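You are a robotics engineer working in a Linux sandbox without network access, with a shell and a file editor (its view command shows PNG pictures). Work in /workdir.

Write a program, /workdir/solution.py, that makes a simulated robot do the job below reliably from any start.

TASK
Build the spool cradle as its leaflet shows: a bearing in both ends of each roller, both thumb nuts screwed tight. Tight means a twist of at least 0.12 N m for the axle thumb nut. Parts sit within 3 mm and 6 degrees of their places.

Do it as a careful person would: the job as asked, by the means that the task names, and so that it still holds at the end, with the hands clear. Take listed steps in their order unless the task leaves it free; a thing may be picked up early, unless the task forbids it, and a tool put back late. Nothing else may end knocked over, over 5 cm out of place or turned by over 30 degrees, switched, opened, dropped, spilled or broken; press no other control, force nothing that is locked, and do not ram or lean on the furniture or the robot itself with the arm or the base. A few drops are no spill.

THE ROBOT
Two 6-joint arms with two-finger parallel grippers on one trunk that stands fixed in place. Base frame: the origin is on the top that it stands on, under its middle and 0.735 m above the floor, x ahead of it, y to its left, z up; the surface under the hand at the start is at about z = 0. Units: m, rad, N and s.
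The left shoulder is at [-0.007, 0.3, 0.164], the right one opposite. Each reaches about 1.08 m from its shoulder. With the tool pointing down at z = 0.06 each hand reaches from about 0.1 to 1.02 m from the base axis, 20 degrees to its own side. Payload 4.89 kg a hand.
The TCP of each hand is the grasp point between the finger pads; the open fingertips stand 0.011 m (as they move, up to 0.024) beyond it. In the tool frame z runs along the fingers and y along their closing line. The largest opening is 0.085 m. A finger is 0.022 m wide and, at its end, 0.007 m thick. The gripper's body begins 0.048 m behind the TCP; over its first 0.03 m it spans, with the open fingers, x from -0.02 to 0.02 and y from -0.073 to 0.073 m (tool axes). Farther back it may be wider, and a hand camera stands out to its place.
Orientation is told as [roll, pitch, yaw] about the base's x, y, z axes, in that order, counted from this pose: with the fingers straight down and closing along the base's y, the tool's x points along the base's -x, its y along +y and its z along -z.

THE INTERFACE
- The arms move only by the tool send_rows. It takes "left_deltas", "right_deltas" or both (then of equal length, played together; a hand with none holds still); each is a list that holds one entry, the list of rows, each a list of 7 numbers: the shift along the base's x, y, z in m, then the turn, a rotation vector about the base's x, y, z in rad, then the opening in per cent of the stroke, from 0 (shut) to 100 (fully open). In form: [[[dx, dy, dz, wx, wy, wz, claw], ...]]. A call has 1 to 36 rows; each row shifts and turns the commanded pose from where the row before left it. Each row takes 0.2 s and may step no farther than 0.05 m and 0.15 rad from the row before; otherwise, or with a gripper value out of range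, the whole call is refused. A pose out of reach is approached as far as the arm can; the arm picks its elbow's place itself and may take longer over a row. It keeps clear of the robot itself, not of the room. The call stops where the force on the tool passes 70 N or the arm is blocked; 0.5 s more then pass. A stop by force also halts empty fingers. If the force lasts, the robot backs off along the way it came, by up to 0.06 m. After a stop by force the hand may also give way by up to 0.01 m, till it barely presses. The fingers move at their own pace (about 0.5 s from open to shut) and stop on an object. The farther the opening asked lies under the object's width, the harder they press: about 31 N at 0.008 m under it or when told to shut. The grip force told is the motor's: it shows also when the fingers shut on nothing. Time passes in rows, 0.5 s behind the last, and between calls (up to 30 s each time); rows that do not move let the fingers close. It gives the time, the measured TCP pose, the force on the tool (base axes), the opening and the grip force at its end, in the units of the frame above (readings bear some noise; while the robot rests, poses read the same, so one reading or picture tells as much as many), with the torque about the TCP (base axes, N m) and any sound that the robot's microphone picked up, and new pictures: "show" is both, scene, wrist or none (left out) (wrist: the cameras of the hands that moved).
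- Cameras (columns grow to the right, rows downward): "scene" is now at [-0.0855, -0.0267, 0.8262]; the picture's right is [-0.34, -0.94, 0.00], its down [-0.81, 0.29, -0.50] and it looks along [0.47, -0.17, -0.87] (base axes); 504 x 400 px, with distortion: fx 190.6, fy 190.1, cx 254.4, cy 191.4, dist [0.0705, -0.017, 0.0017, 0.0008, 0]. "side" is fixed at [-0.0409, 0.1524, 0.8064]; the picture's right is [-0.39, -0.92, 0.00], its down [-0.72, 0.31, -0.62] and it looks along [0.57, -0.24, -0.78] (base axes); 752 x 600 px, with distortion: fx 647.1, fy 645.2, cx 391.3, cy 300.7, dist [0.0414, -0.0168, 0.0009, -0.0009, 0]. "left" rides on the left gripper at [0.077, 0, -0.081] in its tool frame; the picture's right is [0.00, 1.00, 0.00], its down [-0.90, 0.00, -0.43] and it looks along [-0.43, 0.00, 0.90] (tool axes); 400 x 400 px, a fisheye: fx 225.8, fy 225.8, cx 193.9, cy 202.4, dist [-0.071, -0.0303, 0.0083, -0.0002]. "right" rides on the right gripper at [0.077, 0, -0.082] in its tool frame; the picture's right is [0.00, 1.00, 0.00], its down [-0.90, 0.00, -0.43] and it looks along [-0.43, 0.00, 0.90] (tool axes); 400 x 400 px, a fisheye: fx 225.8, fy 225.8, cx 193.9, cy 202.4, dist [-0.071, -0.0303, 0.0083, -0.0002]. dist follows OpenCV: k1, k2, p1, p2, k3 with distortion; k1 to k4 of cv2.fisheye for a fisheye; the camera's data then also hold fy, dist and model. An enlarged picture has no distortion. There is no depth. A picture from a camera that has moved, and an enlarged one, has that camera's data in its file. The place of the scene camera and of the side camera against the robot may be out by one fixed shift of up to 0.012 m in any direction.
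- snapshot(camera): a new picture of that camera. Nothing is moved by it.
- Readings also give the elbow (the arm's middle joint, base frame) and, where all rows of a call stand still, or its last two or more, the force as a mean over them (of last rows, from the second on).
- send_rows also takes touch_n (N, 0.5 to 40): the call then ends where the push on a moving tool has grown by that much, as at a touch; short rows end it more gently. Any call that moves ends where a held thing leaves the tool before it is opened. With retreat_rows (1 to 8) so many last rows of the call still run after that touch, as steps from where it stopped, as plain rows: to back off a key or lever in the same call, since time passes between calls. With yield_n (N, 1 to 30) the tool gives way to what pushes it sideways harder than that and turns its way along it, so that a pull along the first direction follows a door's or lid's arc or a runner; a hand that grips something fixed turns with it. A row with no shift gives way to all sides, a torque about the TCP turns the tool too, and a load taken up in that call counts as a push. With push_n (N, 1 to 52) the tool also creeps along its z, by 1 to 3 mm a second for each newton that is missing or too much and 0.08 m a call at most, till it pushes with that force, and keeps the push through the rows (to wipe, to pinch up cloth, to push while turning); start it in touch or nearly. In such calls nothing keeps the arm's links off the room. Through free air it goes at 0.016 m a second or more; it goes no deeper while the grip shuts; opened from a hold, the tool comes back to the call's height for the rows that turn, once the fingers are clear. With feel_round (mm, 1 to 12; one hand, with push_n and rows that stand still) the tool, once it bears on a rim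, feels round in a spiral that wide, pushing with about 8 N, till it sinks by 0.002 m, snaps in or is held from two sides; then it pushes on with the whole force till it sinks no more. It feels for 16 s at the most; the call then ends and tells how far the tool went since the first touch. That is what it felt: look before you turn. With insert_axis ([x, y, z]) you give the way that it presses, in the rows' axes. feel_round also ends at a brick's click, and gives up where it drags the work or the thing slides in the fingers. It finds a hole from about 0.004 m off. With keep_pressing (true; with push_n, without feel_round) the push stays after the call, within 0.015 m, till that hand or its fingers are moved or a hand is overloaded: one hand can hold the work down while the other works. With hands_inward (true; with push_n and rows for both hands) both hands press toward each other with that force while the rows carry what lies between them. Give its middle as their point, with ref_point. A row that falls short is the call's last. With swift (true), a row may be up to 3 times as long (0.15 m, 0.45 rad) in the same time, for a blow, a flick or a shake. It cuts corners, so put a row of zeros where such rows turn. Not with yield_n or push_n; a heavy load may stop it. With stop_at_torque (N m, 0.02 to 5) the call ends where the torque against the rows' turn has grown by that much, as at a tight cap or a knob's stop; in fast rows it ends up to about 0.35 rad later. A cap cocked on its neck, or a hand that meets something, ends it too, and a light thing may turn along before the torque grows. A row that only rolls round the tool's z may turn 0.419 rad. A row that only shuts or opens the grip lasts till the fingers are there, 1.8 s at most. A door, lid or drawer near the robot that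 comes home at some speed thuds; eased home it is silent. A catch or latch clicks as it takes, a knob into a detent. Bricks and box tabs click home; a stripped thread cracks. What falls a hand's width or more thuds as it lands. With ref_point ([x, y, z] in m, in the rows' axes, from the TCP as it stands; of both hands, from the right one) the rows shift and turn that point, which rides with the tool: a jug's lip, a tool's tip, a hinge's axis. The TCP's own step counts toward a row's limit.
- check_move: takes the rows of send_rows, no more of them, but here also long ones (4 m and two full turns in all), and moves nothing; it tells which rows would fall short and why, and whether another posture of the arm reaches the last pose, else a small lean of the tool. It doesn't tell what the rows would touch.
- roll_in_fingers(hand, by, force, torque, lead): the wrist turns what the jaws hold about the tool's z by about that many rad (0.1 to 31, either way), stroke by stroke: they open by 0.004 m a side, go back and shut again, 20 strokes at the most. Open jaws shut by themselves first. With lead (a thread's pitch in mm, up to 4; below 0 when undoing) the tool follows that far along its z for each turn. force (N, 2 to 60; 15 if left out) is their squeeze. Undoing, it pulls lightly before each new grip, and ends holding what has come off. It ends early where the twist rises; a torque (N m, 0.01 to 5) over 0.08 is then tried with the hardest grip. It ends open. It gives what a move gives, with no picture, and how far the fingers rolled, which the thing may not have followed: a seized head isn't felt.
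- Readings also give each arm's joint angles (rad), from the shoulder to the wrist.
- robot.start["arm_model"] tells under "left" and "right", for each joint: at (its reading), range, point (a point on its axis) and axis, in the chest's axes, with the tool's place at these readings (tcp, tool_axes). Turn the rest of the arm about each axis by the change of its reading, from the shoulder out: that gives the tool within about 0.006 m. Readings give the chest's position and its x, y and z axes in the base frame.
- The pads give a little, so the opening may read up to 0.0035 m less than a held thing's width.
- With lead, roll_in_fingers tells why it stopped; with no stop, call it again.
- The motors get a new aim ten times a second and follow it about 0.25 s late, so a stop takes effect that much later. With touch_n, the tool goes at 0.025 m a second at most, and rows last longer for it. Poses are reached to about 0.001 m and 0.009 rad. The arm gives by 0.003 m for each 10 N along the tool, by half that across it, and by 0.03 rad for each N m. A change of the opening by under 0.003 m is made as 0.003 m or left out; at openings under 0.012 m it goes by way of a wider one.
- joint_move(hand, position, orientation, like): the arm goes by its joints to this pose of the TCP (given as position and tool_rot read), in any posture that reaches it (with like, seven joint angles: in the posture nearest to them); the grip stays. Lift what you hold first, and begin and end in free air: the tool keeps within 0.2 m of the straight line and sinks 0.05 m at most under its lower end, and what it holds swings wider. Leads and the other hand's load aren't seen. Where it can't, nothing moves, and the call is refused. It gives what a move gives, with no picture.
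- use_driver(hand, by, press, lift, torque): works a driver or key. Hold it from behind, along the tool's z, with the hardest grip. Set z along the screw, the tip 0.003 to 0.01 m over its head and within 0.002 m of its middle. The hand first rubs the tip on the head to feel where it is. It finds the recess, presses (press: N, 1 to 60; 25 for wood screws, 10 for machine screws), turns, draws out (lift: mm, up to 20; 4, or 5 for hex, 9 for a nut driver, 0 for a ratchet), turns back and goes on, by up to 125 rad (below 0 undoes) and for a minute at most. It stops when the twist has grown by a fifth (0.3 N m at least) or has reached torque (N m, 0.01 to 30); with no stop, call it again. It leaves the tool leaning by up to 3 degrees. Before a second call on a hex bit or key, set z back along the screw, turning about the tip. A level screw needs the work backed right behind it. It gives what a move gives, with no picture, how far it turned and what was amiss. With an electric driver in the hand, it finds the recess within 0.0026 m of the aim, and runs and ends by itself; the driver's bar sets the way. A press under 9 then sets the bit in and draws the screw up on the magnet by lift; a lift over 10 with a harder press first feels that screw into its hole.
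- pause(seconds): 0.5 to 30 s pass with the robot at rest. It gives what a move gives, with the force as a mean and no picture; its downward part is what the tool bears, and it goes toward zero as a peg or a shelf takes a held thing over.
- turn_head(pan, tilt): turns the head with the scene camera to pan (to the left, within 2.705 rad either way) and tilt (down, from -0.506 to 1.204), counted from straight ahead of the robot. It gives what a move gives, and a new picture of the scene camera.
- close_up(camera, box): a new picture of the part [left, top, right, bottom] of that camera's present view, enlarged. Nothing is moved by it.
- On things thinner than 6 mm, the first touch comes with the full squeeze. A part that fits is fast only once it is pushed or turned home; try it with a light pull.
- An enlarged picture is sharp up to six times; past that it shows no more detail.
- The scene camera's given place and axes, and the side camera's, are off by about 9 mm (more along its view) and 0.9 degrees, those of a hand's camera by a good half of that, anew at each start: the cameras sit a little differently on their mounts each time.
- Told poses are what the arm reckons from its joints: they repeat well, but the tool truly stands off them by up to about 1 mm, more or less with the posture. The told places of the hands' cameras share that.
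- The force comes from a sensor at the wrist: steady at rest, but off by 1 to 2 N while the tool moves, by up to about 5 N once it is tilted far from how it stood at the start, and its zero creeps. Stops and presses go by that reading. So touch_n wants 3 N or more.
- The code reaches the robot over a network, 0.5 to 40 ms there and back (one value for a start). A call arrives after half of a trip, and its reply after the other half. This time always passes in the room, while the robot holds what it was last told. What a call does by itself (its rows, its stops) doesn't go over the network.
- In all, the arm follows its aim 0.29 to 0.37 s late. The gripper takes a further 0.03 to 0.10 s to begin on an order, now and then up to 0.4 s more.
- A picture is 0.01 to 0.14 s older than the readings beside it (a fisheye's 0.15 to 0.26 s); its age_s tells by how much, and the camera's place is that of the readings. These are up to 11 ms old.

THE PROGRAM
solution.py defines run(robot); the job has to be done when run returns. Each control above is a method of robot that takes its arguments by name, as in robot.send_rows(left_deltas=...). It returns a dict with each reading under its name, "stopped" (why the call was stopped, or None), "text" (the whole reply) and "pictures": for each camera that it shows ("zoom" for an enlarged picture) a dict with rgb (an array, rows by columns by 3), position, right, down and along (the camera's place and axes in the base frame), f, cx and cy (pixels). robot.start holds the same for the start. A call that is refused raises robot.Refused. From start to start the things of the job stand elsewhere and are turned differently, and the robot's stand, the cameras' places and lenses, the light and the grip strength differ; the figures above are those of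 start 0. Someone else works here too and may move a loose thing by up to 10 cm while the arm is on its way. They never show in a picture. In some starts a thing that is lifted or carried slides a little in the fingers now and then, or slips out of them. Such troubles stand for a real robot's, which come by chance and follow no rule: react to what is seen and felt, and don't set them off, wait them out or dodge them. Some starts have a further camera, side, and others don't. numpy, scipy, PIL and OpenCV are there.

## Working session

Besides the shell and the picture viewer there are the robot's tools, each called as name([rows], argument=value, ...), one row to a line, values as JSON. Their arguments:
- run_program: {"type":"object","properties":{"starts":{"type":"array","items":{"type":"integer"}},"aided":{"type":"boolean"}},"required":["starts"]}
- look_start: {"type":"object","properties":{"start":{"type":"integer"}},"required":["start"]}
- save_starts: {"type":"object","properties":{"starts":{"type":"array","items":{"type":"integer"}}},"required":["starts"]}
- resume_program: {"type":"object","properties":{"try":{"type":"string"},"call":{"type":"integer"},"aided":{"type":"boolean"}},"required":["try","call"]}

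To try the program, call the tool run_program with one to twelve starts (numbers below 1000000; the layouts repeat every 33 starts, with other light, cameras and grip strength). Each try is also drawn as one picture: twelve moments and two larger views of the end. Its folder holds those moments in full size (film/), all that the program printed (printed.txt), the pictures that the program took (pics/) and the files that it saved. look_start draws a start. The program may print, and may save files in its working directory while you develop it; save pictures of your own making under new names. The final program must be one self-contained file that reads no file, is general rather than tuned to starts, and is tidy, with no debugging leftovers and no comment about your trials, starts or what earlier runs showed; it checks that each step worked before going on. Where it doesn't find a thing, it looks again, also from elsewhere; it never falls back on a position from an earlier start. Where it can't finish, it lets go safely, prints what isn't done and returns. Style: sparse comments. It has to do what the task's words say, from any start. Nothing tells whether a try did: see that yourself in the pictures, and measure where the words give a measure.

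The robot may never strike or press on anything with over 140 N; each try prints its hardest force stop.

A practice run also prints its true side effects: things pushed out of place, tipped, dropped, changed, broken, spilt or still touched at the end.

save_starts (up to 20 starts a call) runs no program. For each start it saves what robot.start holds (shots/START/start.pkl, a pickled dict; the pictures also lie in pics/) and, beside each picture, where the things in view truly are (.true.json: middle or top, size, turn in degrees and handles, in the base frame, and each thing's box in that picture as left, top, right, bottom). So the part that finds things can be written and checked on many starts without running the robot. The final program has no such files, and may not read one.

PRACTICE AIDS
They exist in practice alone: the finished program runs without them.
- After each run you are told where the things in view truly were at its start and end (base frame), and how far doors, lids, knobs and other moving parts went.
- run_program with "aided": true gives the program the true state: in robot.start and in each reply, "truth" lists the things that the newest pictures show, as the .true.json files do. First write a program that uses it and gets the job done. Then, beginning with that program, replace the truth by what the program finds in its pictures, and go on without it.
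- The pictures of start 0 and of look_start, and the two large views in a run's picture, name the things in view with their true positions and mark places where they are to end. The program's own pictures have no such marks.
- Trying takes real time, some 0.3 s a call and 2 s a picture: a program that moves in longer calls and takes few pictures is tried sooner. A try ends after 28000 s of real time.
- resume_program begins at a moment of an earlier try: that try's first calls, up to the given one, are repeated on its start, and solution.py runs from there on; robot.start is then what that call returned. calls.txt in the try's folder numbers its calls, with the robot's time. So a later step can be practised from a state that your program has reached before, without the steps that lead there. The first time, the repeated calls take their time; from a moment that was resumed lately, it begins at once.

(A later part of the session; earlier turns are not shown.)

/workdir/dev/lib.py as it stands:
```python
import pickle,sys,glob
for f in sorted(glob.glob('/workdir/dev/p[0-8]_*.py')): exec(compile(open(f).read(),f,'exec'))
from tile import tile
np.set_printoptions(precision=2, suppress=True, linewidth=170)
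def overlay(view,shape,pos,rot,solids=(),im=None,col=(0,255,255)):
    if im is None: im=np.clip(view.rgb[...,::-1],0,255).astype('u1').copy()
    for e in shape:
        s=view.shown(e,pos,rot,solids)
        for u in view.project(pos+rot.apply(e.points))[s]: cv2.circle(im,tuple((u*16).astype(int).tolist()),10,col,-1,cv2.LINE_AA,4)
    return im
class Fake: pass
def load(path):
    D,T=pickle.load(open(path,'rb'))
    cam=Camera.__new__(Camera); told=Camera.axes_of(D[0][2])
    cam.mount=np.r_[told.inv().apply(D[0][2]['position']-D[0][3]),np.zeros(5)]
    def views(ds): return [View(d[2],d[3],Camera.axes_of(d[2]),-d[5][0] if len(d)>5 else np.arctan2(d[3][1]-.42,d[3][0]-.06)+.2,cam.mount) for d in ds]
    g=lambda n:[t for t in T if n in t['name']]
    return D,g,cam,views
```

run_program(starts=[231,232,234,235,236,237,239,240], aided=true)

```text
start 231: the program ran to its end; ended at 2990 s after 1595 calls; force stops 0; side effects: none; picture: runs/069_start231/film.png
truly, at the start (base frame, m): cradle frame middle [0.33, -0.197, 0.055], turned 162.0 degrees; sealed roller bearing middle [0.678, -0.029, 0.015], turned 169.0 degrees; sealed roller bearing middle [0.637, -0.021, 0.015], turned 169.0 degrees; sealed roller bearing middle [0.67, -0.07, 0.015], turned 169.0 degrees; sealed roller bearing middle [0.629, -0.062, 0.015], turned 169.0 degrees; flanged roller middle [0.272, -0.082, 0.036], turned -114.0 degrees; axle spacer middle [0.483, -0.078, 0.004], turned 151.0 degrees; brace bar middle [0.659, -0.125, 0.051], turned 169.0 degrees; flanged roller middle [0.544, -0.19, 0.036], turned 123.0 degrees; axle spacer middle [0.187, -0.104, 0.004], turned 37.0 degrees; brace bar middle [0.618, -0.117, 0.051], turned 169.0 degrees; cradle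 cheek middle [0.339, 0.022, 0.004], turned -13.0 degrees; axle thumb nut middle [0.517, 0.023, 0.007], turned -107.0 degrees; axle thumb nut middle [0.255, -0.28, 0.007], turned 3.0 degrees; spool cradle leaflet middle [0.546, -0.414, 0.133], turned -170.0 degrees; bearing rack middle [0.648, -0.073, 0.011], turned 169.0 degrees
truly, at the end (base frame, m): cradle frame middle [0.277, -0.21, 0.055], turned 158.0 degrees; sealed roller bearing middle [0.314, -0.236, 0.08], turned 135.0 degrees; sealed roller bearing middle [0.232, -0.203, 0.079], turned 86.0 degrees; sealed roller bearing middle [0.314, -0.236, 0.015], turned 138.0 degrees; sealed roller bearing middle [0.233, -0.202, 0.014], turned 85.0 degrees; flanged roller middle [0.314, -0.235, 0.047], turned -91.0 degrees; axle spacer middle [0.232, -0.203, 0.087], turned 101.0 degrees; brace bar middle [0.296, -0.202, 0.054], turned -127.0 degrees; flanged roller middle [0.233, -0.202, 0.047], turned 55.0 degrees; axle spacer middle [0.314, -0.236, 0.087], turned -149.0 degrees; brace bar middle [0.269, -0.19, 0.054], turned 9.0 degrees; cradle cheek middle [0.277, -0.209, 0.095], turned 158.0 degrees; axle thumb nut middle [0.232, -0.202, 0.107], turned -110.0 degrees; axle thumb nut middle [0.314, -0.236, 0.107], turned -6.0 degrees; spool cradle leaflet middle [0.546, -0.414, 0.133], turned -170.0 degrees; bearing rack middle [0.648, -0.073, 0.011], turned 169.0 degrees
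The spool cradle is built.

start 232: the simulator could not run this start; take another

start 234: the program ran to its end; ended at 2505 s after 1287 calls; force stops 0; side effects: none; picture: runs/069_start234/film.png
truly, at the start (base frame, m): cradle frame middle [0.48, -0.164, 0.055], turned -20.0 degrees; sealed roller bearing middle [0.678, 0.017, 0.015], turned 164.0 degrees; sealed roller bearing middle [0.637, 0.029, 0.015], turned 164.0 degrees; sealed roller bearing middle [0.666, -0.023, 0.015], turned 164.0 degrees; sealed roller bearing middle [0.625, -0.012, 0.015], turned 164.0 degrees; flanged roller middle [0.274, 0.006, 0.036], turned 23.0 degrees; axle spacer middle [0.271, -0.099, 0.004], turned 144.0 degrees; brace bar middle [0.65, -0.077, 0.051], turned 164.0 degrees; flanged roller middle [0.291, -0.2, 0.036], turned -150.0 degrees; axle spacer middle [0.349, -0.114, 0.004], turned 60.0 degrees; brace bar middle [0.61, -0.065, 0.051], turned 164.0 degrees; cradle cheek middle [0.482, 0.008, 0.004], turned 1.0 degrees; axle thumb nut middle [0.415, -0.074, 0.007], turned 85.0 degrees; axle thumb nut middle [0.159, 0.006, 0.007], turned 30.0 degrees; spool cradle leaflet middle [0.498, -0.403, 0.133], turned 172.0 degrees; bearing rack middle [0.644, -0.024, 0.011], turned 164.0 degrees
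truly, at the end (base frame, m): cradle frame middle [0.611, -0.17, 0.055], turned -16.0 degrees; sealed roller bearing middle [0.571, -0.149, 0.08], turned 177.0 degrees; sealed roller bearing middle [0.656, -0.173, 0.079], turned 99.0 degrees; sealed roller bearing middle [0.571, -0.149, 0.015], turned 171.0 degrees; sealed roller bearing middle [0.656, -0.173, 0.015], turned 82.0 degrees; flanged roller middle [0.571, -0.149, 0.047], turned 49.0 degrees; axle spacer middle [0.656, -0.172, 0.087], turned 106.0 degrees; brace bar middle [0.621, -0.189, 0.054], turned 85.0 degrees; flanged roller middle [0.656, -0.173, 0.047], turned 145.0 degrees; axle spacer middle [0.571, -0.149, 0.087], turned 114.0 degrees; brace bar middle [0.592, -0.181, 0.054], turned -160.0 degrees; cradle cheek middle [0.611, -0.171, 0.095], turned -16.0 degrees; axle thumb nut middle [0.656, -0.173, 0.107], turned 78.0 degrees; axle thumb nut middle [0.571, -0.149, 0.107], turned 27.0 degrees; bearing rack middle [0.644, -0.024, 0.011], turned 164.0 degrees; spool cradle leaflet middle [0.498, -0.403, 0.133], turned 172.0 degrees
The spool cradle is built.

start 235: the program ran to its end; ended at 1394 s after 867 calls; force stops 1, the hardest at 70 N; side effects: none; picture: runs/069_start235/film.png
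truly, at the start (base frame, m): cradle frame middle [0.553, -0.172, 0.055], turned -16.0 degrees; sealed roller bearing middle [0.663, 0.024, 0.015], turned -162.0 degrees; sealed roller bearing middle [0.623, 0.011, 0.015], turned -162.0 degrees; sealed roller bearing middle [0.675, -0.016, 0.015], turned -162.0 degrees; sealed roller bearing middle [0.635, -0.029, 0.015], turned -162.0 degrees; flanged roller middle [0.357, -0.182, 0.036], turned 32.0 degrees; axle spacer middle [0.455, -0.158, 0.004], turned 56.0 degrees; brace bar middle [0.692, -0.069, 0.051], turned -162.0 degrees; flanged roller middle [0.247, 0.029, 0.036], turned 4.0 degrees; axle spacer middle [0.461, -0.045, 0.004], turned -91.0 degrees; brace bar middle [0.652, -0.082, 0.051], turned -162.0 degrees; cradle cheek middle [0.528, -0.025, 0.004], turned 94.0 degrees; axle thumb nut middle [0.353, 0.053, 0.007], turned 125.0 degrees; axle thumb nut middle [0.22, -0.218, 0.007], turned -177.0 degrees; spool cradle leaflet middle [0.517, -0.356, 0.133], turned -174.0 degrees; bearing rack middle [0.658, -0.029, 0.011], turned -162.0 degrees
truly, at the end (base frame, m): cradle frame middle [0.562, -0.159, 0.055], turned -16.0 degrees; sealed roller bearing middle [0.523, -0.137, 0.08], turned -90.0 degrees; sealed roller bearing middle [0.607, -0.162, 0.08], turned -159.0 degrees; sealed roller bearing middle [0.523, -0.137, 0.015], turned -135.0 degrees; sealed roller bearing middle [0.607, -0.162, 0.015], turned -172.0 degrees; flanged roller middle [0.607, -0.162, 0.047], turned -9.0 degrees; axle spacer middle [0.139, 0.092, 0.004], turned 56.0 degrees; brace bar middle [0.543, -0.169, 0.054], turned -101.0 degrees; flanged roller middle [0.523, -0.137, 0.047], turned 30.0 degrees; axle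 spacer middle [0.116, 0.02, 0.004], turned -136.0 degrees; brace bar middle [0.572, -0.178, 0.054], turned -172.0 degrees; cradle cheek middle [0.528, -0.025, 0.004], turned 94.0 degrees; axle thumb nut middle [0.133, -0.252, 0.007], turned 103.0 degrees; axle thumb nut middle [0.22, -0.218, 0.007], turned -177.0 degrees; bearing rack middle [0.658, -0.029, 0.011], turned -162.0 degrees; spool cradle leaflet middle [0.517, -0.356, 0.133], turned -174.0 degrees
Stopped: no spacer is to be seen
Not fitted: spacer, spacer, cheek, thumb nut, thumb nut

start 236: the program ran to its end; ended at 1256 s after 647 calls; force stops 0; side effects: none; picture: runs/069_start236/film.png
truly, at the start (base frame, m): cradle frame middle [0.326, -0.176, 0.055], turned 170.0 degrees; sealed roller bearing middle [0.646, 0.008, 0.015], turned 152.0 degrees; sealed roller bearing middle [0.609, 0.028, 0.015], turned 152.0 degrees; sealed roller bearing middle [0.627, -0.029, 0.015], turned 152.0 degrees; sealed roller bearing middle [0.59, -0.009, 0.015], turned 152.0 degrees; flanged roller middle [0.511, -0.191, 0.036], turned 161.0 degrees; axle spacer middle [0.265, 0.054, 0.004], turned 109.0 degrees; brace bar middle [0.601, -0.078, 0.051], turned 152.0 degrees; flanged roller middle [0.251, -0.094, 0.036], turned 35.0 degrees; axle spacer middle [0.166, 0.035, 0.004], turned -111.0 degrees; brace bar middle [0.563, -0.059, 0.051], turned 152.0 degrees; cradle cheek middle [0.42, -0.005, 0.004], turned 21.0 degrees; axle thumb nut middle [0.247, -0.005, 0.007], turned 15.0 degrees; axle thumb nut middle [0.176, -0.1, 0.007], turned -13.0 degrees; spool cradle leaflet middle [0.427, -0.42, 0.133], turned 164.0 degrees; bearing rack middle [0.605, -0.025, 0.011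], turned 152.0 degrees
truly, at the end (base frame, m): cradle frame middle [0.268, -0.2, 0.055], turned 174.0 degrees; sealed roller bearing middle [0.311, -0.215, 0.08], turned -135.0 degrees; sealed roller bearing middle [0.223, -0.206, 0.08], turned 56.0 degrees; sealed roller bearing middle [0.311, -0.215, 0.015], turned -160.0 degrees; sealed roller bearing middle [0.223, -0.206, 0.015], turned 104.0 degrees; flanged roller middle [0.223, -0.206, 0.047], turned 114.0 degrees; axle spacer middle [0.223, -0.206, 0.087], turned 109.0 degrees; brace bar middle [0.284, -0.187, 0.054], turned -127.0 degrees; flanged roller middle [0.311, -0.215, 0.047], turned 65.0 degrees; axle spacer middle [0.311, -0.216, 0.087], turned 7.0 degrees; brace bar middle [0.255, -0.184, 0.054], turned 24.0 degrees; cradle cheek middle [0.268, -0.2, 0.095], turned 174.0 degrees; axle thumb nut middle [0.223, -0.206, 0.107], turned 20.0 degrees; axle thumb nut middle [0.311, -0.215, 0.107], turned -4.0 degrees; spool cradle leaflet middle [0.427, -0.42, 0.133], turned 164.0 degrees; bearing rack middle [0.605, -0.025, 0.011], turned 152.0 degrees
The spool cradle is built.

start 237: the simulator could not run this start; take another

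start 239: the program ran to its end; ended at 1306 s after 883 calls; force stops 0; side effects: none; picture: runs/069_start239/film.png
truly, at the start (base frame, m): cradle frame middle [0.499, -0.093, 0.055], turned 105.0 degrees; sealed roller bearing middle [0.7, -0.062, 0.015], turned 147.0 degrees; sealed roller bearing middle [0.665, -0.039, 0.015], turned 147.0 degrees; sealed roller bearing middle [0.677, -0.097, 0.015], turned 147.0 degrees; sealed roller bearing middle [0.642, -0.074, 0.015], turned 147.0 degrees; flanged roller middle [0.241, -0.126, 0.036], turned -41.0 degrees; axle spacer middle [0.56, 0.055, 0.004], turned 169.0 degrees; brace bar middle [0.647, -0.144, 0.051], turned 147.0 degrees; flanged roller middle [0.207, 0.002, 0.036], turned -98.0 degrees; axle spacer middle [0.483, 0.073, 0.004], turned 143.0 degrees; brace bar middle [0.612, -0.121, 0.051], turned 147.0 degrees; cradle cheek middle [0.37, -0.033, 0.004], turned -104.0 degrees; axle thumb nut middle [0.232, -0.201, 0.007], turned -105.0 degrees; axle thumb nut middle [0.342, 0.106, 0.007], turned -172.0 degrees; spool cradle leaflet middle [0.535, -0.357, 0.133], turned -168.0 degrees; bearing rack middle [0.656, -0.091, 0.011], turned 147.0 degrees
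truly, at the end (base frame, m): cradle frame middle [0.714, 0.065, 0.055], turned 114.0 degrees; sealed roller bearing middle [0.723, 0.021, 0.08], turned 117.0 degrees; sealed roller bearing middle [0.687, 0.101, 0.08], turned 167.0 degrees; sealed roller bearing middle [0.723, 0.021, 0.015], turned -135.0 degrees; sealed roller bearing middle [0.687, 0.101, 0.015], turned 171.0 degrees; flanged roller middle [0.687, 0.101, 0.047], turned 166.0 degrees; axle spacer middle [0.687, 0.101, 0.087], turned -144.0 degrees; brace bar middle [0.734, 0.058, 0.054], turned 172.0 degrees; flanged roller middle [0.723, 0.021, 0.047], turned -103.0 degrees; axle spacer middle [0.491, 0.1, 0.006], turned -100.0 degrees; brace bar middle [0.722, 0.085, 0.054], turned 144.0 degrees; cradle cheek middle [0.37, -0.033, 0.004], turned -104.0 degrees; axle thumb nut middle [0.17, 0.109, 0.007], turned -134.0 degrees; axle thumb nut middle [0.342, 0.106, 0.007], turned -172.0 degrees; spool cradle leaflet middle [0.535, -0.357, 0.133], turned -168.0 degrees; bearing rack middle [0.656, -0.092, 0.011], turned 147.0 degrees
Stopped: there is no room to move the fallen spacer
Not fitted: spacer, cheek, thumb nut, thumb nut

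start 240: the program ran to its end; ended at 1269 s after 669 calls; force stops 0; side effects: none; picture: runs/069_start240/film.png
truly, at the start (base frame, m): cradle frame middle [0.4, -0.108, 0.055], turned 1.0 degrees; sealed roller bearing middle [0.604, -0.02, 0.015], turned -159.0 degrees; sealed roller bearing middle [0.564, -0.035, 0.015], turned -159.0 degrees; sealed roller bearing middle [0.619, -0.059, 0.015], turned -159.0 degrees; sealed roller bearing middle [0.58, -0.074, 0.015], turned -159.0 degrees; flanged roller middle [0.316, -0.237, 0.036], turned 76.0 degrees; axle spacer middle [0.473, -0.031, 0.004], turned -78.0 degrees; brace bar middle [0.639, -0.111, 0.051], turned -159.0 degrees; flanged roller middle [0.188, -0.23, 0.036], turned -79.0 degrees; axle spacer middle [0.168, 0.04, 0.004], turned 3.0 degrees; brace bar middle [0.6, -0.126, 0.051], turned -159.0 degrees; cradle cheek middle [0.359, 0.004, 0.004], turned -178.0 degrees; axle thumb nut middle [0.492, -0.213, 0.007], turned 44.0 degrees; axle thumb nut middle [0.251, -0.066, 0.007], turned -126.0 degrees; spool cradle leaflet middle [0.501, -0.397, 0.133], turned 178.0 degrees; bearing rack middle [0.602, -0.073, 0.011], turned -159.0 degrees
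truly, at the end (base frame, m): cradle frame middle [0.269, -0.164, 0.055], turned -5.0 degrees; sealed roller bearing middle [0.227, -0.151, 0.08], turned 168.0 degrees; sealed roller bearing middle [0.314, -0.158, 0.079], turned 143.0 degrees; sealed roller bearing middle [0.227, -0.15, 0.015], turned 171.0 degrees; sealed roller bearing middle [0.314, -0.158, 0.015], turned 98.0 degrees; flanged roller middle [0.314, -0.158, 0.047], turned 33.0 degrees; axle spacer middle [0.227, -0.15, 0.087], turned -60.0 degrees; brace bar middle [0.253, -0.178, 0.054], turned 108.0 degrees; flanged roller middle [0.227, -0.15, 0.047], turned -34.0 degrees; axle spacer middle [0.314, -0.157, 0.087], turned 83.0 degrees; brace bar middle [0.283, -0.18, 0.054], turned -173.0 degrees; cradle cheek middle [0.269, -0.164, 0.095], turned -5.0 degrees; axle thumb nut middle [0.226, -0.15, 0.107], turned -128.0 degrees; axle thumb nut middle [0.314, -0.158, 0.107], turned -131.0 degrees; green grease pot middle [0.055, 0.085, 0.03], turned 90.0 degrees; spool cradle leaflet middle [0.501, -0.397, 0.133], turned 178.0 degrees
The spool cradle is built.
```

```bash
cd /workdir; for s in 231 234 235 236 239 240; do echo "== $s"; grep -E "## |!!|>> (shift|put_down|retrieve|drag)|force on the tool" runs/069_start$s/log.txt | grep -v ">> put_down" | cut -c1-135 | head -22; done
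```

```text
== 231
[31] ## SCATTER frame [ 130.2 -174.8    0. ]
[31] >> shift_frame [-199.7   22.1    0. ] 0
[67] ## SCATTER spacer [ 607.8 -190.2    0. ]
[82] ## SCATTER roller [ 119.5 -107.     0. ]
[97] ## SCATTER thumb nut [164.3  59.3   0. ]
[100] ## SCATTERED
[113] >> shift_frame [140. -24.   0.] 0
[424] !! the spacer did not go into its place pos [ 316.1 -230.4  123.4] aim [ 315.8 -230.6  123.4] F [ 0.2 -0.4 -0.7] open 12.4 stoppe
[552] !! the thumb nut is not between the fingers pos [ 255.  -280.2   27.2] aim [ 254.7 -279.9   27.8] F [ 0.1 -0.2  0.2] open 40.7 
[590] >> retrieve (thumb nut [ 254.6 -280.1    0. ] None)
[590] >> drag (thumb nut [ 254.6 -280.1    0. ] None)
[643] >> retrieve (thumb nut [ 213.1 -256.2    0. ] None)
[680] !! the hand did not get through (stopped in row 3 (left hand): the held thing left the tool; the commanded pose is now the measur
[704] >> retrieve (thumb nut [335.8 -39.8   0. ] None)
[738] >> retrieve (thumb nut [420.2  20.2   0. ] None)
[772] >> retrieve (thumb nut [480.2 -61.3   0. ] None)
[784] !! no thumb nut is to be seen pos [ 480.3 -160.6  151.2] aim [ 480.  -160.   151.3] F [-0.3  0.2 -0.9] open 41.2 
[808] >> retrieve (thumb nut [ 480.2 -159.3    0. ] None)
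[808] >> drag (thumb nut [ 480.2 -159.3    0. ] None)
[856] >> retrieve (thumb nut [ 456.2 -115.8    0. ] None)
[891] >> retrieve (thumb nut [220.2  20.2   0. ] None)
[904] !! no thumb nut is to be seen pos [521.   19.7 151.6] aim [520.   20.  151.3] F [ 0.3 -0.3 -1.2] open 41.2 
== 234
[31] ## SCATTER frame [ 688.5 -175.2    0. ]
[31] >> shift_frame [208.6 -11.3   0. ] 0
[67] ## SCATTER thumb nut [ 125.3 -112.2    0. ]
[81] ## SCATTER roller [168.9  61.6   0. ]
[96] ## SCATTER spacer [ 169.4 -243.4    0. ]
[99] ## SCATTERED
[112] >> shift_frame [-84.   4.   0.] 0
[160] !! the hand did not get through (stopped in row 18 (left hand): the held thing left the tool; the commanded pose is now the measu
[229] >> retrieve (brace bar [ 656.  -120.8    0. ] 0.3323)
[302] >> retrieve (brace bar [ 419.8 -122.     0. ] 1.0919)
[310] !! the brace bar met something on its way down pos [ 342.1 -141.2  106.1] aim [ 341.9 -140.8  106.1] F [-0.6 -1.4 -2.2] open 0.0 
[377] >> retrieve (brace bar [ 340.5 -215.4    0. ] 1.5666)
[382] !! the hand did not get through (stopped in row 1 (left hand): the held thing left the tool; the commanded pose is now the measur
[428] !! no brace bar is to be seen pos [ 616.1 -191.8  151.7] aim [ 616.8 -192.2  151.7] F [ 0.1 -0.5  0. ] open 20.3 
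[483] >> retrieve (brace bar [ 337.8 -217.4    0. ] 1.5666)
[546] >> retrieve (brace bar [ 422.1 -161.     0. ] 1.0444)
[585] !! the hand did not get through (stopped in row 5 (left hand): the held thing left the tool; the commanded pose is now the measur
[655] >> retrieve (brace bar [ 448.3 -115.8    0. ] 3.0857)
[736] >> retrieve (brace bar [ 219.9 -161.7    0. ] 0.5222)
[1020] !! the hand did not get through (stopped in row 8 (left hand): the held thing left the tool; the commanded pose is now the measu
[1068] !! the hand did not get through (stopped in row 3 (left hand): the held thing left the tool; the commanded pose is now the measu
== 235
[31] ## SCATTER frame [ 559.  -158.3    0. ]
[31] >> shift_frame [ 6.2 13.7  0. ] 0
[67] ## SCATTER thumb nut [ 133.8 -251.7    0. ]
[79]      @ send_rows {'touch_n': 4} ['stops so far: 1, the hardest at 70 N', 'stopped in row 34 (left hand): the force on the tool pas
[82] ## SCATTER spacer [115.7  21.    0. ]
[94]      @ send_rows {'touch_n': 4} ['stops so far: 1, the hardest at 70 N', "stopped in row 34 (left hand): the force on the tool cha
[97] ## SCATTER spacer [138.9  92.4   0. ]
[108]      @ send_rows {'touch_n': 4} ['stops so far: 1, the hardest at 70 N', "stopped in row 31 (left hand): the force on the tool ch
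[111] ## SCATTER roller [ 118.3 -153.8    0. ]
[114] ## SCATTERED
[160]      @ send_rows {'touch_n': 8} ['stops so far: 1, the hardest at 70 N', "stopped in row 10 (left hand): the force on the tool ch
[179]      @ send_rows {'touch_n': 8} ['stops so far: 1, the hardest at 70 N', "stopped in row 10 (left hand): the force on the tool ch
[199]      @ send_rows {'touch_n': 13} ['stops so far: 1, the hardest at 70 N', "stopped in row 6 (left hand): the force on the tool ch
[210]      @ send_rows {'touch_n': 5} ['stops so far: 1, the hardest at 70 N', "stopped in row 5 (left hand): the force on the tool cha
[212]      @ send_rows {'touch_n': 35.0} ['stops so far: 1, the hardest at 70 N', "stopped in row 9 (left hand): the force on the tool 
[224]      @ send_rows {'touch_n': 5} ['stops so far: 1, the hardest at 70 N', "stopped in row 13 (left hand): the force on the tool ch
[247]      @ send_rows {'touch_n': 13} ['stops so far: 1, the hardest at 70 N', "stopped in row 6 (left hand): the force on the tool ch
[259]      @ send_rows {'touch_n': 5} ['stops so far: 1, the hardest at 70 N', "stopped in row 5 (left hand): the force on the tool cha
[273]      @ send_rows {'touch_n': 5} ['stops so far: 1, the hardest at 70 N', "stopped in row 13 (left hand): the force on the tool ch
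[296]      @ send_rows {'touch_n': 8} ['stops so far: 1, the hardest at 70 N', "stopped in row 27 (left hand): the force on the tool ch
[319]      @ send_rows {'touch_n': 8} ['stops so far: 1, the hardest at 70 N', "stopped in row 26 (left hand): the force on the tool ch
[340]      @ send_rows {'touch_n': 13} ['stops so far: 1, the hardest at 70 N', "stopped in row 6 (left hand): the force on the tool ch
== 236
[31] ## SCATTER frame [ 141.2 -181.4    0. ]
[31] >> shift_frame [-184.7   -5.3    0. ] 0
[67] ## SCATTER spacer [134.1  34.    0. ]
[81] ## SCATTER spacer [125.4 -63.8   0. ]
[96] ## SCATTER roller [ 634.  -191.2    0. ]
[100] ## SCATTERED
[113] >> shift_frame [131. -20.   0.] 0
== 239
[31] ## SCATTER frame [688.6  67.4   0. ]
[31] >> shift_frame [189.7 160.3   0. ] 0
[66] ## SCATTER roller [117.3 -98.6   0. ]
[81] ## SCATTER thumb nut [169.7 109.2   0. ]
[92] !! the hand did not get through (stopped in row 5 (left hand): the held thing left the tool; the commanded pose is now the measure
[96] ## SCATTERED
[263] !! the hand did not get through (stopped in row 1 (left hand): the held thing left the tool; the commanded pose is now the measur
[289] >> retrieve (roller [491.4  38.8   0. ] 0.3800)
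[453] !! no spacer is to be seen pos [668.7 104.8 152. ] aim [668.2 105.1 152. ] F [ 0.3 -0.8 -0.8] open 22.0 
[490] >> retrieve (spacer [731.4  28.7   0. ] 0.1800)
[490] >> drag (spacer [731.4  28.7   0. ] 0.1800)
[546] !! no spacer is to be seen pos [766.1 -48.7 152.6] aim [766. -49. 153.] F [ 0.4 -1.1 -0.8] open 59.5 
[581] !! no spacer is to be seen pos [748.6 -71.8 152.9] aim [748. -71. 153.] F [ 0.2 -1.1 -0.5] open 59.8 
[621] >> retrieve (spacer [710.6  17.6   0. ] 1.8000)
[621] >> drag (spacer [710.6  17.6   0. ] 1.8000)
[621] !! there is no room to move the fallen spacer pos [ 389.7 -148.7  153.2] aim [ 390. -149.  153.] F [ 0.1 -0.5  0. ] open 60.5 
[642] >> retrieve (spacer [689.8 103.4   8. ] None)
[644] !! the fingers met something over the fallen spacer pos [690.  103.5 106.6] aim [689.8 103.4 106.6] F [ 0.2 -1.1  0.6] open 25.9 
[676] >> retrieve (spacer [714.   32.2   0. ] 1.0800)
[676] >> drag (spacer [714.   32.2   0. ] 1.0800)
[676] !! there is no room to move the fallen spacer pos [ 350.  -130.5  152.8] aim [ 350. -131.  153.] F [ 0.  -0.5 -0.6] open 60.5 
[702] >> retrieve (spacer [720.9  19.7   0. ] 2.5200)
== 240
[31] ## SCATTER frame [ 134.4 -114.9    0. ]
[31] >> shift_frame [-265.4   -7.6    0. ] 0
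[66] ## SCATTER roller [ 622.3 -248.2    0. ]
[82] ## SCATTER spacer [126.5 -33.1   0. ]
[97] ## SCATTER roller [167.   57.9   0. ]
[100] ## SCATTERED
[113] >> shift_frame [133. -39.   0.] 0
[563] !! the hand did not get through (stopped in row 3 (left hand): the held thing left the tool; the commanded pose is now the measur
```

```bash
cd /workdir; cat dev/f.sh; sh dev/f.sh 069_start231 545 556 170; sh dev/f.sh 069_start231 690 745 150 | grep -v -E "TRUTH|roomiest|survey|scan"; cat dev/ov.py | head -30
```

```text
# sh dev/f.sh RUN FROM TO [WIDTH]
grep -v "fit [0-9]\|  scan \|settle\|        m " /workdir/runs/$1/log.txt | awk -F'[][]' -v a=$2 -v b=$3 '$2>=a && $2<=b' | sed "s/lean\[-*0\. *-*0\.\] //g; s/ aim \[[^]]*\]//; s/ | .*//; s/  */ /g" | cut -c1-${4:-150}
[546] lower 0.1100 4 [ 0. 0. -23.7] -> 0.1141 pos [ 233.4 -199.6 137.8] F [-0.1 0.3 1. ] open 15.6 stopped in row
[547] >> mount thumb nut [-44. 10. 99.]
[547] roomiest [[ 253. -280. 4.], -1.8734, 0] room -5.3
[547] roomiest [[ 253. -280. 4.], -1.0880, 0.6000] room -3.6
[549] roomiest [[ 254.7 -279.9 4. ], -1.8711, 0] room -5.3
[549] roomiest [[ 254.7 -279.9 4. ], -1.0857, 0.6000] room -3.6
[551] lower 0.0040 5 [ 0. 0. -23.3] -> 0.0039 pos [ 255. -280.2 27.2] F [ 0.1 -0.2 0.2] open 40.7 
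[552] !! the thumb nut is not between the fingers pos [ 255. -280.2 27.2] F [ 0.1 -0.2 0.2] open 40.7 
[552] >> recover thumb nut [-44. 10. 99.] 1
[553] >> put_down
[698] see_frame -1.5708 0.1530 -> None (frame [ 277.9 -208.6 0. ] yaw155.3)
[700] lower 0.1040 4 [ 0. 0. -23.7] -> 0.1039 pos [ 313.5 -235.9 127.6] F [0.1 0. 0.1] open 11.3 
[701] feel_seat thumb nut [-44. 10. 99.] -> None 
[701] muster thumb nut [-44. 10. 99.] -> False 
[701] suspects thumb nut [6] [43] -> [9] 
[704] see_stray thumb nut [334. -40. 0.] -> [(thumb nut [335.8 -39.8 0. ] None), 0.9786] 
[704] stray thumb nut [6] -> (thumb nut [335.8 -39.8 0. ] None) 
[704] >> retrieve (thumb nut [335.8 -39.8 0. ] None)
[706] lower 0.0040 5 [ 0. 0. -23.3] -> 0.0039 pos [335.8 -39.7 27.2] F [ 0.2 -0.1 -0.3] open 41.2 
[707] grasp (thumb nut [335.8 -39.8 0. ] yaw0.0) 0.0290 -> None open 29.2
[707] >> put_down
[711] lower 0.0011 4 [ 0. 0. -20.3] -> 0.0071 pos [420.1 20.3 27.4] F [ 0.3 -0.3 0.9] open 29.2 stopped in row
[732] see_frame -1.5708 0.1530 -> None (frame [ 277.9 -208.6 0. ] yaw155.3)
[734] lower 0.1040 4 [ 0. 0. -23.7] -> 0.1034 pos [ 314.1 -236.2 127.1] F [ 0.3 -0.3 -0.2] open 10.8 
[735] feel_seat thumb nut [-44. 10. 99.] -> None 
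[735] muster thumb nut [-44. 10. 99.] -> False 
[735] suspects thumb nut [6] [43] -> [9] 
[738] see_stray thumb nut [420. 20. 0.] -> [(thumb nut [420.2 20.2 0. ] None), 0.9785] 
[738] stray thumb nut [6] -> (thumb nut [420.2 20.2 0. ] None) 
[738] >> retrieve (thumb nut [420.2 20.2 0. ] None)
[740] lower 0.0040 5 [ 0. 0. -23.3] -> 0.0043 pos [420.6 19.9 27.6] F [-0.2 -0.2 -0.1] open 41.2 
[741] grasp (thumb nut [420.2 20.2 0. ] yaw0.0) 0.0290 -> None open 29.2
[741] >> put_down
[745] lower 0.0010 4 [ -0.3 0. -20.7] -> 0.0068 pos [480.1 -60.6 27.5] F [ 0.6 -0.2 1.1] open 29.2 stopped in row
# python3 dev/ov.py RUN idx... : overlays of recorded fits
import os; sys_=__import__('sys'); sys_.path.insert(0,'/workdir/dev')
from lib import *
def rec(run):
    R=pickle.load(open(f'/workdir/runs/{run}/rec.pkl','rb'))
    for r in R:
        for v in r.get('views',[r.get('view')]):
            if v[0]['rgb'].ndim==1: v[0]['rgb']=cv2.imdecode(v[0]['rgb'],1)
    return R
def view_of(r):
    v=View(*r['view'])
    if 'free' in r: v.free=np.unpackbits(r['free'])[:v.free.size].reshape(v.free.shape)
    return v
def shape_of(r): return [Edge(*e[:4],{0:ALL,0.4:NEAR,-0.35:FAR,-0.001:BEYOND}.get(e[4],e[4])) for e in r['shape']]
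def draw(r):
    v=view_of(r); im=overlay(v,shape_of(r),r['after'][0],r['after'][1],r['solids'])
    return im
if __name__=='__main__':
    R=rec(sys.argv[1]); size=int(sys.argv[2]); ims=[]
    for i in sys.argv[3:]:
        raw=i.endswith('r'); r=R[int(i.rstrip('r'))]
        im=r['view'][0]['rgb'][...,::-1].copy() if raw else draw(r)
        cv2.putText(im,i+' '+r['who'],(3,18),0,.7,(0,255,255),2); ims.append(im)
    cv2.imwrite('/tmp/t.png',tile(ims,min(len(ims),1600//size),(size,size)))
```

```bash
cd /workdir; sh dev/f.sh 069_start235 68 82 330; grep -E "survey|TRUTH|!!" runs/069_start235/log.txt | cut -c1-60,200-420 | sed -n '5,16p'
```

```text
[70] roomiest [[460.2 -44.9 1.5], -2.7063, 0] room 17.4
[72] lower 0.0015 5 [ 0. 0. -23.7] -> 0.0017 pos [460. -44.8 25.4] F [ 0.4 -0.2 0.6] open 25.6 
[75] grasp (spacer [460.6 -44.8 0. ] yaw0.0) 0.0140 -> None open 11.9
[75] >> put_down
[75] roomiest [[115.3 21.2 1.7], -3.4223, 0.0000] room -15.9
[79] @ send_rows {'touch_n': 4} ['stops so far: 1, the hardest at 70 N', 'stopped in row 34 (left hand): the force on the tool passed its limit at 70 N (the readings are from after the stop); the commanded pose is now the measured one'] [0.1151, 0.0212, 0.0241] [0.4, 0.1, 1.2] [0.01, 0.05, 0.0] 0.0119
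[79] lower -0.0020 4 [ -0.5 0. -21.4] -> 0.0027 pos [115.1 21.2 24.1] F [0.4 0.1 1.2] open 11.9 stopped in row
[80] @ send_rows {} ['stops so far: 1, the hardest at 70 N'] [0.1152, 0.0212, 0.0242] [0.5, -0.4, 0.3] [0.05, 0.08, 0.0] 0.0119
[81] @ send_rows {} ['stops so far: 1, the hardest at 70 N'] [0.1152, 0.0212, 0.0241] [0.6, -0.2, -0.2] [0.01, 0.07, 0.0] 0.022
[82] @ send_rows {} ['stops so far: 1, the hardest at 70 N'] [0.1151, 0.0208, 0.1523] [0.5, -0.3, -0.9] [0.02, 0.07, -0.02] 0.022
[82] ## SCATTER spacer [115.7 21. 0. ]
[82] roomiest [[ 454. -157. 1.5], -3.3686, 0] room 13.5
[127]    TRUTH bar[692 -69  51]/0 bar[652 -82  51]/0 | framecer[139  92   4]/0 bar[692 -69  51]/0 roller[247  29  36]/0 spacer[116  20   4]/0 bar[652 -82  51]/0 cheek[528 -25   4]/0 nut[ 133 -252    7]/0 nut[ 220 -218    7]/0 rack[658 -29  11]/0 leaflet[ 517 -356  133]/0 pot[105 1
[127]    survey [6] -> [6] (frame [ 556. -158.    0.] lean[-9.  27.] bearing[175. 104.] bearing[142.  83.] bearing[174. 121.] cheek[526. -28.]
[144]    survey [6] -> [6] (frame [ 558. -158.    0.] lean[-9.  29.] bearing[175. 103.] bearing[173. 120.] bearing[140.  85.] bearing[121.  17.] cheek[526. -26.]
[391] !! no spacer is to be seen pos [ 522.4 -137.2  151.9] 
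[404]    TRUTH spacer[139  92   4]/0 spacer[116  20   4]/0 |7 -162   47]/0 spacer[139  92   4]/0 bar[ 543 -169   54]/0 roller[ 523 -137   47]/0 spacer[116  20   4]/0 bar[ 572 -178   54]/0 cheek[528 -25   4]/0 nut[ 133 -252    7]/0 nut[ 220 -218    7]/0 leaflet[ 517 -356  133]/0 ra
[404]    survey [6] -> [6] (frame [ 558. -158.    0.] lean[-4.  13.] bearing[ 626. -171.] bearing[ 145. -237.] cheek[526. -26.]
[426] !! no spacer is to be seen pos [ 558.9 -101.5  153.1] 
[439]    TRUTH spacer[139  92   4]/0 spacer[116  20   4]/0 |7 -162   47]/0 spacer[139  92   4]/0 bar[ 543 -169   54]/0 roller[ 523 -137   47]/0 spacer[116  20   4]/0 bar[ 572 -178   54]/0 cheek[528 -25   4]/0 nut[ 133 -252    7]/0 nut[ 220 -218    7]/0 rack[658 -29  11]/0 leaflet[
[439]    survey [6] -> [6] (frame [ 558. -158.    0.] lean[-1.  27.] bearing[ 179. -215.] cheek[526. -26.]
[461] !! no spacer is to be seen pos [629.6 -76.5 152.9] aim
[474]    TRUTH spacer[139  92   4]/0 spacer[116  20   4]/0 |7 -162   47]/0 spacer[139  92   4]/0 bar[ 543 -169   54]/0 roller[ 523 -137   47]/0 spacer[116  20   4]/0 bar[ 572 -178   54]/0 cheek[528 -25   4]/0 nut[ 133 -252    7]/0 nut[ 220 -218    7]/0 rack[658 -29  11]/0 leaflet[
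[474]    survey [6] -> [6] (frame [ 558. -158.    0.] lean[-123.  24.] bearing[ 632. -173.] bearing[ 178. -294.] cheek[526. -26.]
```

```bash
cd /workdir; grep -E "fit [0-9]+ recognise" runs/069_start231/log.txt | awk -F'[][]' '$2>=547' | awk '{print $1,$3,$(NF)}' | tr '\n' ';' | cut -c1-1500; echo; grep TRUTH runs/069_start231/log.txt | cut -c1-66 | tail -32 | tr '\n' ';' | sed 's/  */ /g; s/TRUTH //g'; grep -E "!!" runs/069_start231/log.txt | cut -c1-70 | tail -12
```

```text
[549] 113 1.00;[552] 114 0.00;[574] 117 0.17;[576] 118 0.00;[578] 119 0.00;[580] 120 0.00;[582] 121 0.00;[584] 122 0.00;[586] 123 0.00;[588] 124 0.00;[590] 125 1.00;[635] 128 0.00;[637] 129 0.00;[639] 130 0.00;[641] 131 0.00;[643] 132 1.00;[669] 134 1.00;[671] 135 1.00;[674] 136 1.00;[695] 138 0.00;[704] 140 0.19;[729] 142 0.19;[738] 144 0.00;[763] 146 0.00;[772] 148 0.17;[784] 149 0.23;[799] 151 0.00;[808] 153 0.21;[847] 155 0.21;[856] 157 0.19;[882] 159 0.00;[891] 161 0.21;[904] 162 0.00;[919] 164 0.17;[928] 166 0.23;[967] 168 0.21;[976] 170 0.23;[1001] 172 0.00;[1010] 174 0.19;[1022] 175 0.00;[1037] 177 0.15;[1046] 179 0.00;[1085] 181 0.23;[1094] 183 0.19;[1119] 185 0.00;[1128] 187 0.19;[1140] 188 0.00;[1155] 190 0.00;[1164] 192 0.25;[1203] 194 0.21;[1212] 196 0.19;[1238] 198 0.21;[1247] 200 0.19;[1259] 201 0.00;[1274] 203 0.21;[1283] 205 0.17;[1322] 207 0.21;[1331] 209 0.00;[1356] 211 0.00;[1365] 213 0.17;[1377] 214 0.00;[1392] 216 0.23;[1401] 218 0.19;[1440] 220 0.19;[1449] 222 0.25;[1474] 224 0.21;[1483] 226 0.21;[1502] 228 1.00;[1504] 229 1.00;[1507] 230 1.00;

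[52] bar[ 659 -125 51]/0 bar[ 618 -117 51]/0 | frame[;[113] bar[ 659 -125 51]/0 bar[ 618 -117 51]/0 | frame;[134] bar[ 659 -125 51]/0 bar[ 618 -117 51]/0 | frame;[566] nut[ 234 -200 107]/0 nut[ 255 -280 7]/0 | frame;[627] nut[ 234 -200 107]/0 nut[ 213 -256 7]/0 | frame;[667] nut[ 234 -200 107]/0 nut[300 -40 7]/0 | frame[ 2;[693] nut[ 234 -200 107]/0 nut[336 -40 7]/180 | frame[;[727] | ;[761] | ;[797] nut[ 234 -200 107]/0 nut[ 481 -160 7]/180 | fra;[845] nut[ 234 -200 107]/0 nut[ 456 -117 7]/180 | fra;[880] | ;[917] nut[ 234 -200 107]/0 nut[521 19 7]/180 | frame[;[965] nut[ 234 -200 107]/0 nut[478 -3 7]/180 | frame[;[999] | ;[1035] nut[ 234 -200 107]/0 nut[220 -61 7]/180 | frame;[1083] nut[ 234 -200 107]/0 nut[268 -60 7]/180 | frame;[1117] nut[ 234 -200 107]/0 nut[320 20 7]/180 | frame;[1153] nut[ 234 -200 107]/0 nut[400 -41 7]/180 | frame;[1201] nut[ 234 -200 107]/0 nut[424 -80 7]/180 | frame;[1236] nut[ 234 -200 107]/0 nut[540 -41 7]/180 | frame;[1272] nut[ 234 -200 107]/0 nut[ 521 -101 7]/180 | fr;[1320] nut[ 234 -200 107]/0 nut[471 -99 7]/180 | frame;[1354] nut[ 234 -200 107]/0 nut[ 420 -160 7]/180 | fr;[1390] | ;[1438] nut[ 234 -200 107]/0 nut[ 366 -100 7]/180 | fr;[1472] | ;[1500] nut[ 234 -200 107]/0 nut[ 504 -125 7]/0 | fram;[424] !! the spacer did not go into its place pos [ 316.1 -230.4  123.
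[552] !! the thumb nut is not between the fingers pos [ 255.  -280.2  
[680] !! the hand did not get through (stopped in row 3 (left hand): t
[784] !! no thumb nut is to be seen pos [ 480.3 -160.6  151.2] aim [ 4
[904] !! no thumb nut is to be seen pos [521.   19.7 151.6] aim [520. 
[1022] !! no thumb nut is to be seen pos [220.1 -60.4 151.5] aim [220.
[1140] !! no thumb nut is to be seen pos [399.9 -40.6 151.3] aim [400.
[1259] !! no thumb nut is to be seen pos [ 520.8 -100.2  151.5] aim [ 
[1377] !! no thumb nut is to be seen pos [ 320.  -100.5  151.3] aim [ 
[1487] !! the hand did not get through (stopped in row 7 (left hand): 
```

```bash
cd /workdir; sh dev/f.sh 069_start231 410 446 170 | grep -v -E "TRUTH|survey"; python3 dev/ov.py 069_start231 400 113 114 114r 140r
```

```text
[411] lower 0.0015 5 [ 0. 0. -23.7] -> 0.0012 pos [ 606.9 -189.6 24.9] F [ 0.4 -0.1 -0.1] open 26.5 
[415] grasp (spacer [ 607.5 -189.9 0. ] yaw0.0) 0.0140 -> None open 12.4
[415] roomiest [[ 315.7 -230.1 84.5], -1.4985, 0] room 17.8
[417] carry [ 315.7 -230.1 83. ] -1.4985 -> None pos [ 419.7 -215.4 52. ] F [ 0.5 0. -0.3] open 12.4 
[420] see_frame -1.4985 0.1539 -> None (frame [ 278. -205.5 0. ] yaw159.6)
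[422] see_held -> None (spacer [ -0.4 0. -24.7] yaw97.0) open 12.4
[424] lower 0.0790 8 [ -0.4 0. -24.7] -> 0.0987 pos [ 316.1 -230.4 123.4] F [ 0.2 -0.4 -0.7] open 12.4 stopped in row
[424] !! the spacer did not go into its place pos [ 316.1 -230.4 123.4] F [ 0.2 -0.4 -0.7] open 12.4 stopped in row
[424] >> recover spacer [-44. 10. 83.] 1
[425] >> mount spacer [-44. 10. 83.]
[425] roomiest [[ 315.7 -230.2 84.5], -1.4986, 0] room 17.8
[427] see_frame -1.4986 0.1527 -> None (frame [ 278.2 -205.4 0. ] yaw159.4)
[429] see_held -> None (spacer [ -0.4 0. -24.7] yaw97.0) open 12.4
[431] lower 0.0790 8 [ -0.4 0. -24.7] -> 0.0835 pos [ 315.6 -231. 108.2] F [ 0.2 -0.3 0.5] open 12.4 stopped in row
[434] >> mount cheek [ 0. 0. 91.]
[434] roomiest [[338. 22. 1.5], -0.2094, 0] room 140.1
[436] roomiest [[338.8 22.1 1.5], -0.2212, 0] room 140.6
[438] lower 0.0015 5 [ 0. 0. -19.] -> 0.0016 pos [338.7 21.7 20.6] F [ 0.3 -0.1 0.3] open 68.1 
[441] grasp (cheek [338.6 22.1 0. ] yaw-12.6) 0.0560 -> None open 55.9
[443] carry [ 278.2 -205.4 91. ] -3.5005 -> None pos [ 305.7 -101.8 46.5] F [ 0.3 0. -0.9] open 55.9 
[446] see_frame -3.5005 0.1486 -> None (frame [ 278.1 -205.8 0. ] yaw159.4)
```

View /tmp/t.png

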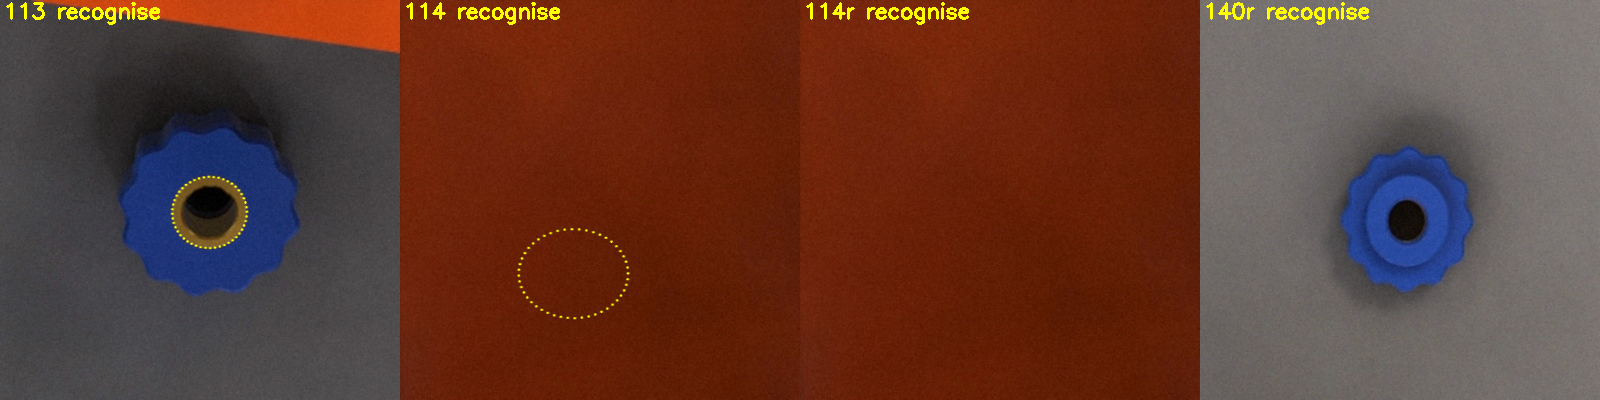

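```bash
cd /workdir; sh dev/f.sh 069_start234 150 162 150 | grep -v -E "survey|roomiest"; sh dev/f.sh 069_start234 200 390 140 | grep -E "TRUTH|retrieve|grasp|lower|!!|put_down|muster"
```

```text
[150] calibrate [8] [[5], [5], [5]] [ 614. -174. 0.] yaw-21.0 -> ([ 607.1 -173. 0. ] yaw-19.8 0.8871) [ 2. -34.6 -97.5 5.9 -13.7 -0.9 -0.3 0.3]
[150] >> mount brace bar [ 15. -15. 8.]
[154] lower 0.0620 5 [ 0. 0. -23.7] -> 0.0620 pos [609.9 -65.6 85.7] F [0.2 0. 0.9] open 23.9 
[157] grasp (brace bar [609.8 -65.5 5. ] yaw0.0) 0.0120 -> None open 11.7
[158] carry [ 616.2 -192.2 8. ] -2.9985 -> None pos [610.3 -65.6 124.3] F [ 0.2 -0.1 -0.2] open 11.7 
[160] @ send_rows {} ['heard: thud', 'stopped in row 18 (left hand): the held thing left the tool; the commanded pose is now the measured one'] [0.560
[160] !! the hand did not get through (stopped in row 18 (left hand): the held thing left the tool; the commanded pose is now the measured one) pos [ 
[160] >> recover brace bar [ 15. -15. 8.] 1
[160] >> put_down
[229] >> retrieve (brace bar [ 656. -120.8 0. ] 0.3323)
[231] lower 0.0015 5 [ 0. 0. -23.7] -> 0.0007 pos [ 690.4 -109.1 24.4] F [-0.3 -0.3 1. ] open 24.4 
[232] grasp (brace bar [ 613. -135.6 6. ] lean[-29.4 85.1] yaw19.0) 0.0120 -> None open 12.0
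[232] >> put_down
[237] lower 0.0000 4 [-36.3 0. -18.4] -> 0.0059 pos [ 403. -152.6 24.4] F [0.4 0.4 1.5] open 12.0 stopped in row
[253] TRUTH bar[650 -77 51]/0 bar[ 420 -121 6]/90
[262] lower 0.0940 4 [ 0. 0. -23.7] -> 0.0936 pos [ 616. -192.7 117.3] F [-0.1 -0.3 1.2] open 10.9 
[263] muster brace bar [ 15. -15. 8.] -> False 
[302] >> retrieve (brace bar [ 419.8 -122. 0. ] 1.0919)
[305] lower 0.0015 5 [ 10. 0. -23.7] -> 0.0015 pos [ 428.4 -105.5 25.2] F [-0.4 -1.2 -1.6] open 23.9 
[306] grasp (brace bar [ 398.9 -162.4 6. ] lean[-79.9 41.5] yaw62.6) 0.0120 -> None open 12.0
[306] >> put_down
[310] lower 0.0395 4 [ 0.8 0. -26.8] -> 0.0875 pos [ 342.1 -141.2 106.1] F [-0.6 -1.4 -2.2] open 0.0 stopped in row
[310] !! the brace bar met something on its way down pos [ 342.1 -141.2 106.1] F [-0.6 -1.4 -2.2] open 0.0 stopped in row
[311] >> put_down
[324] TRUTH bar[650 -77 51]/0 bar[ 341 -215 6]/90
[335] lower 0.0940 4 [ 0. 0. -23.7] -> 0.0943 pos [ 616. -191.8 118. ] F [0.6 0.1 0.7] open 10.9 
[336] muster brace bar [ 15. -15. 8.] -> False 
[377] >> retrieve (brace bar [ 340.5 -215.4 0. ] 1.5666)
[379] lower 0.0015 5 [ 0. 0. -23.7] -> 0.0010 pos [ 340.4 -224.7 24.7] F [ 0.2 -0.4 1.5] open 23.9 
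[380] grasp (brace bar [ 340.7 -169.9 6. ] lean[90. -0.4] yaw-90.2) 0.0120 -> None open 12.0
[380] >> put_down
[382] !! the hand did not get through (stopped in row 1 (left hand): the held thing left the tool; the commanded pose is now the measured on
[382] >> put_down
```

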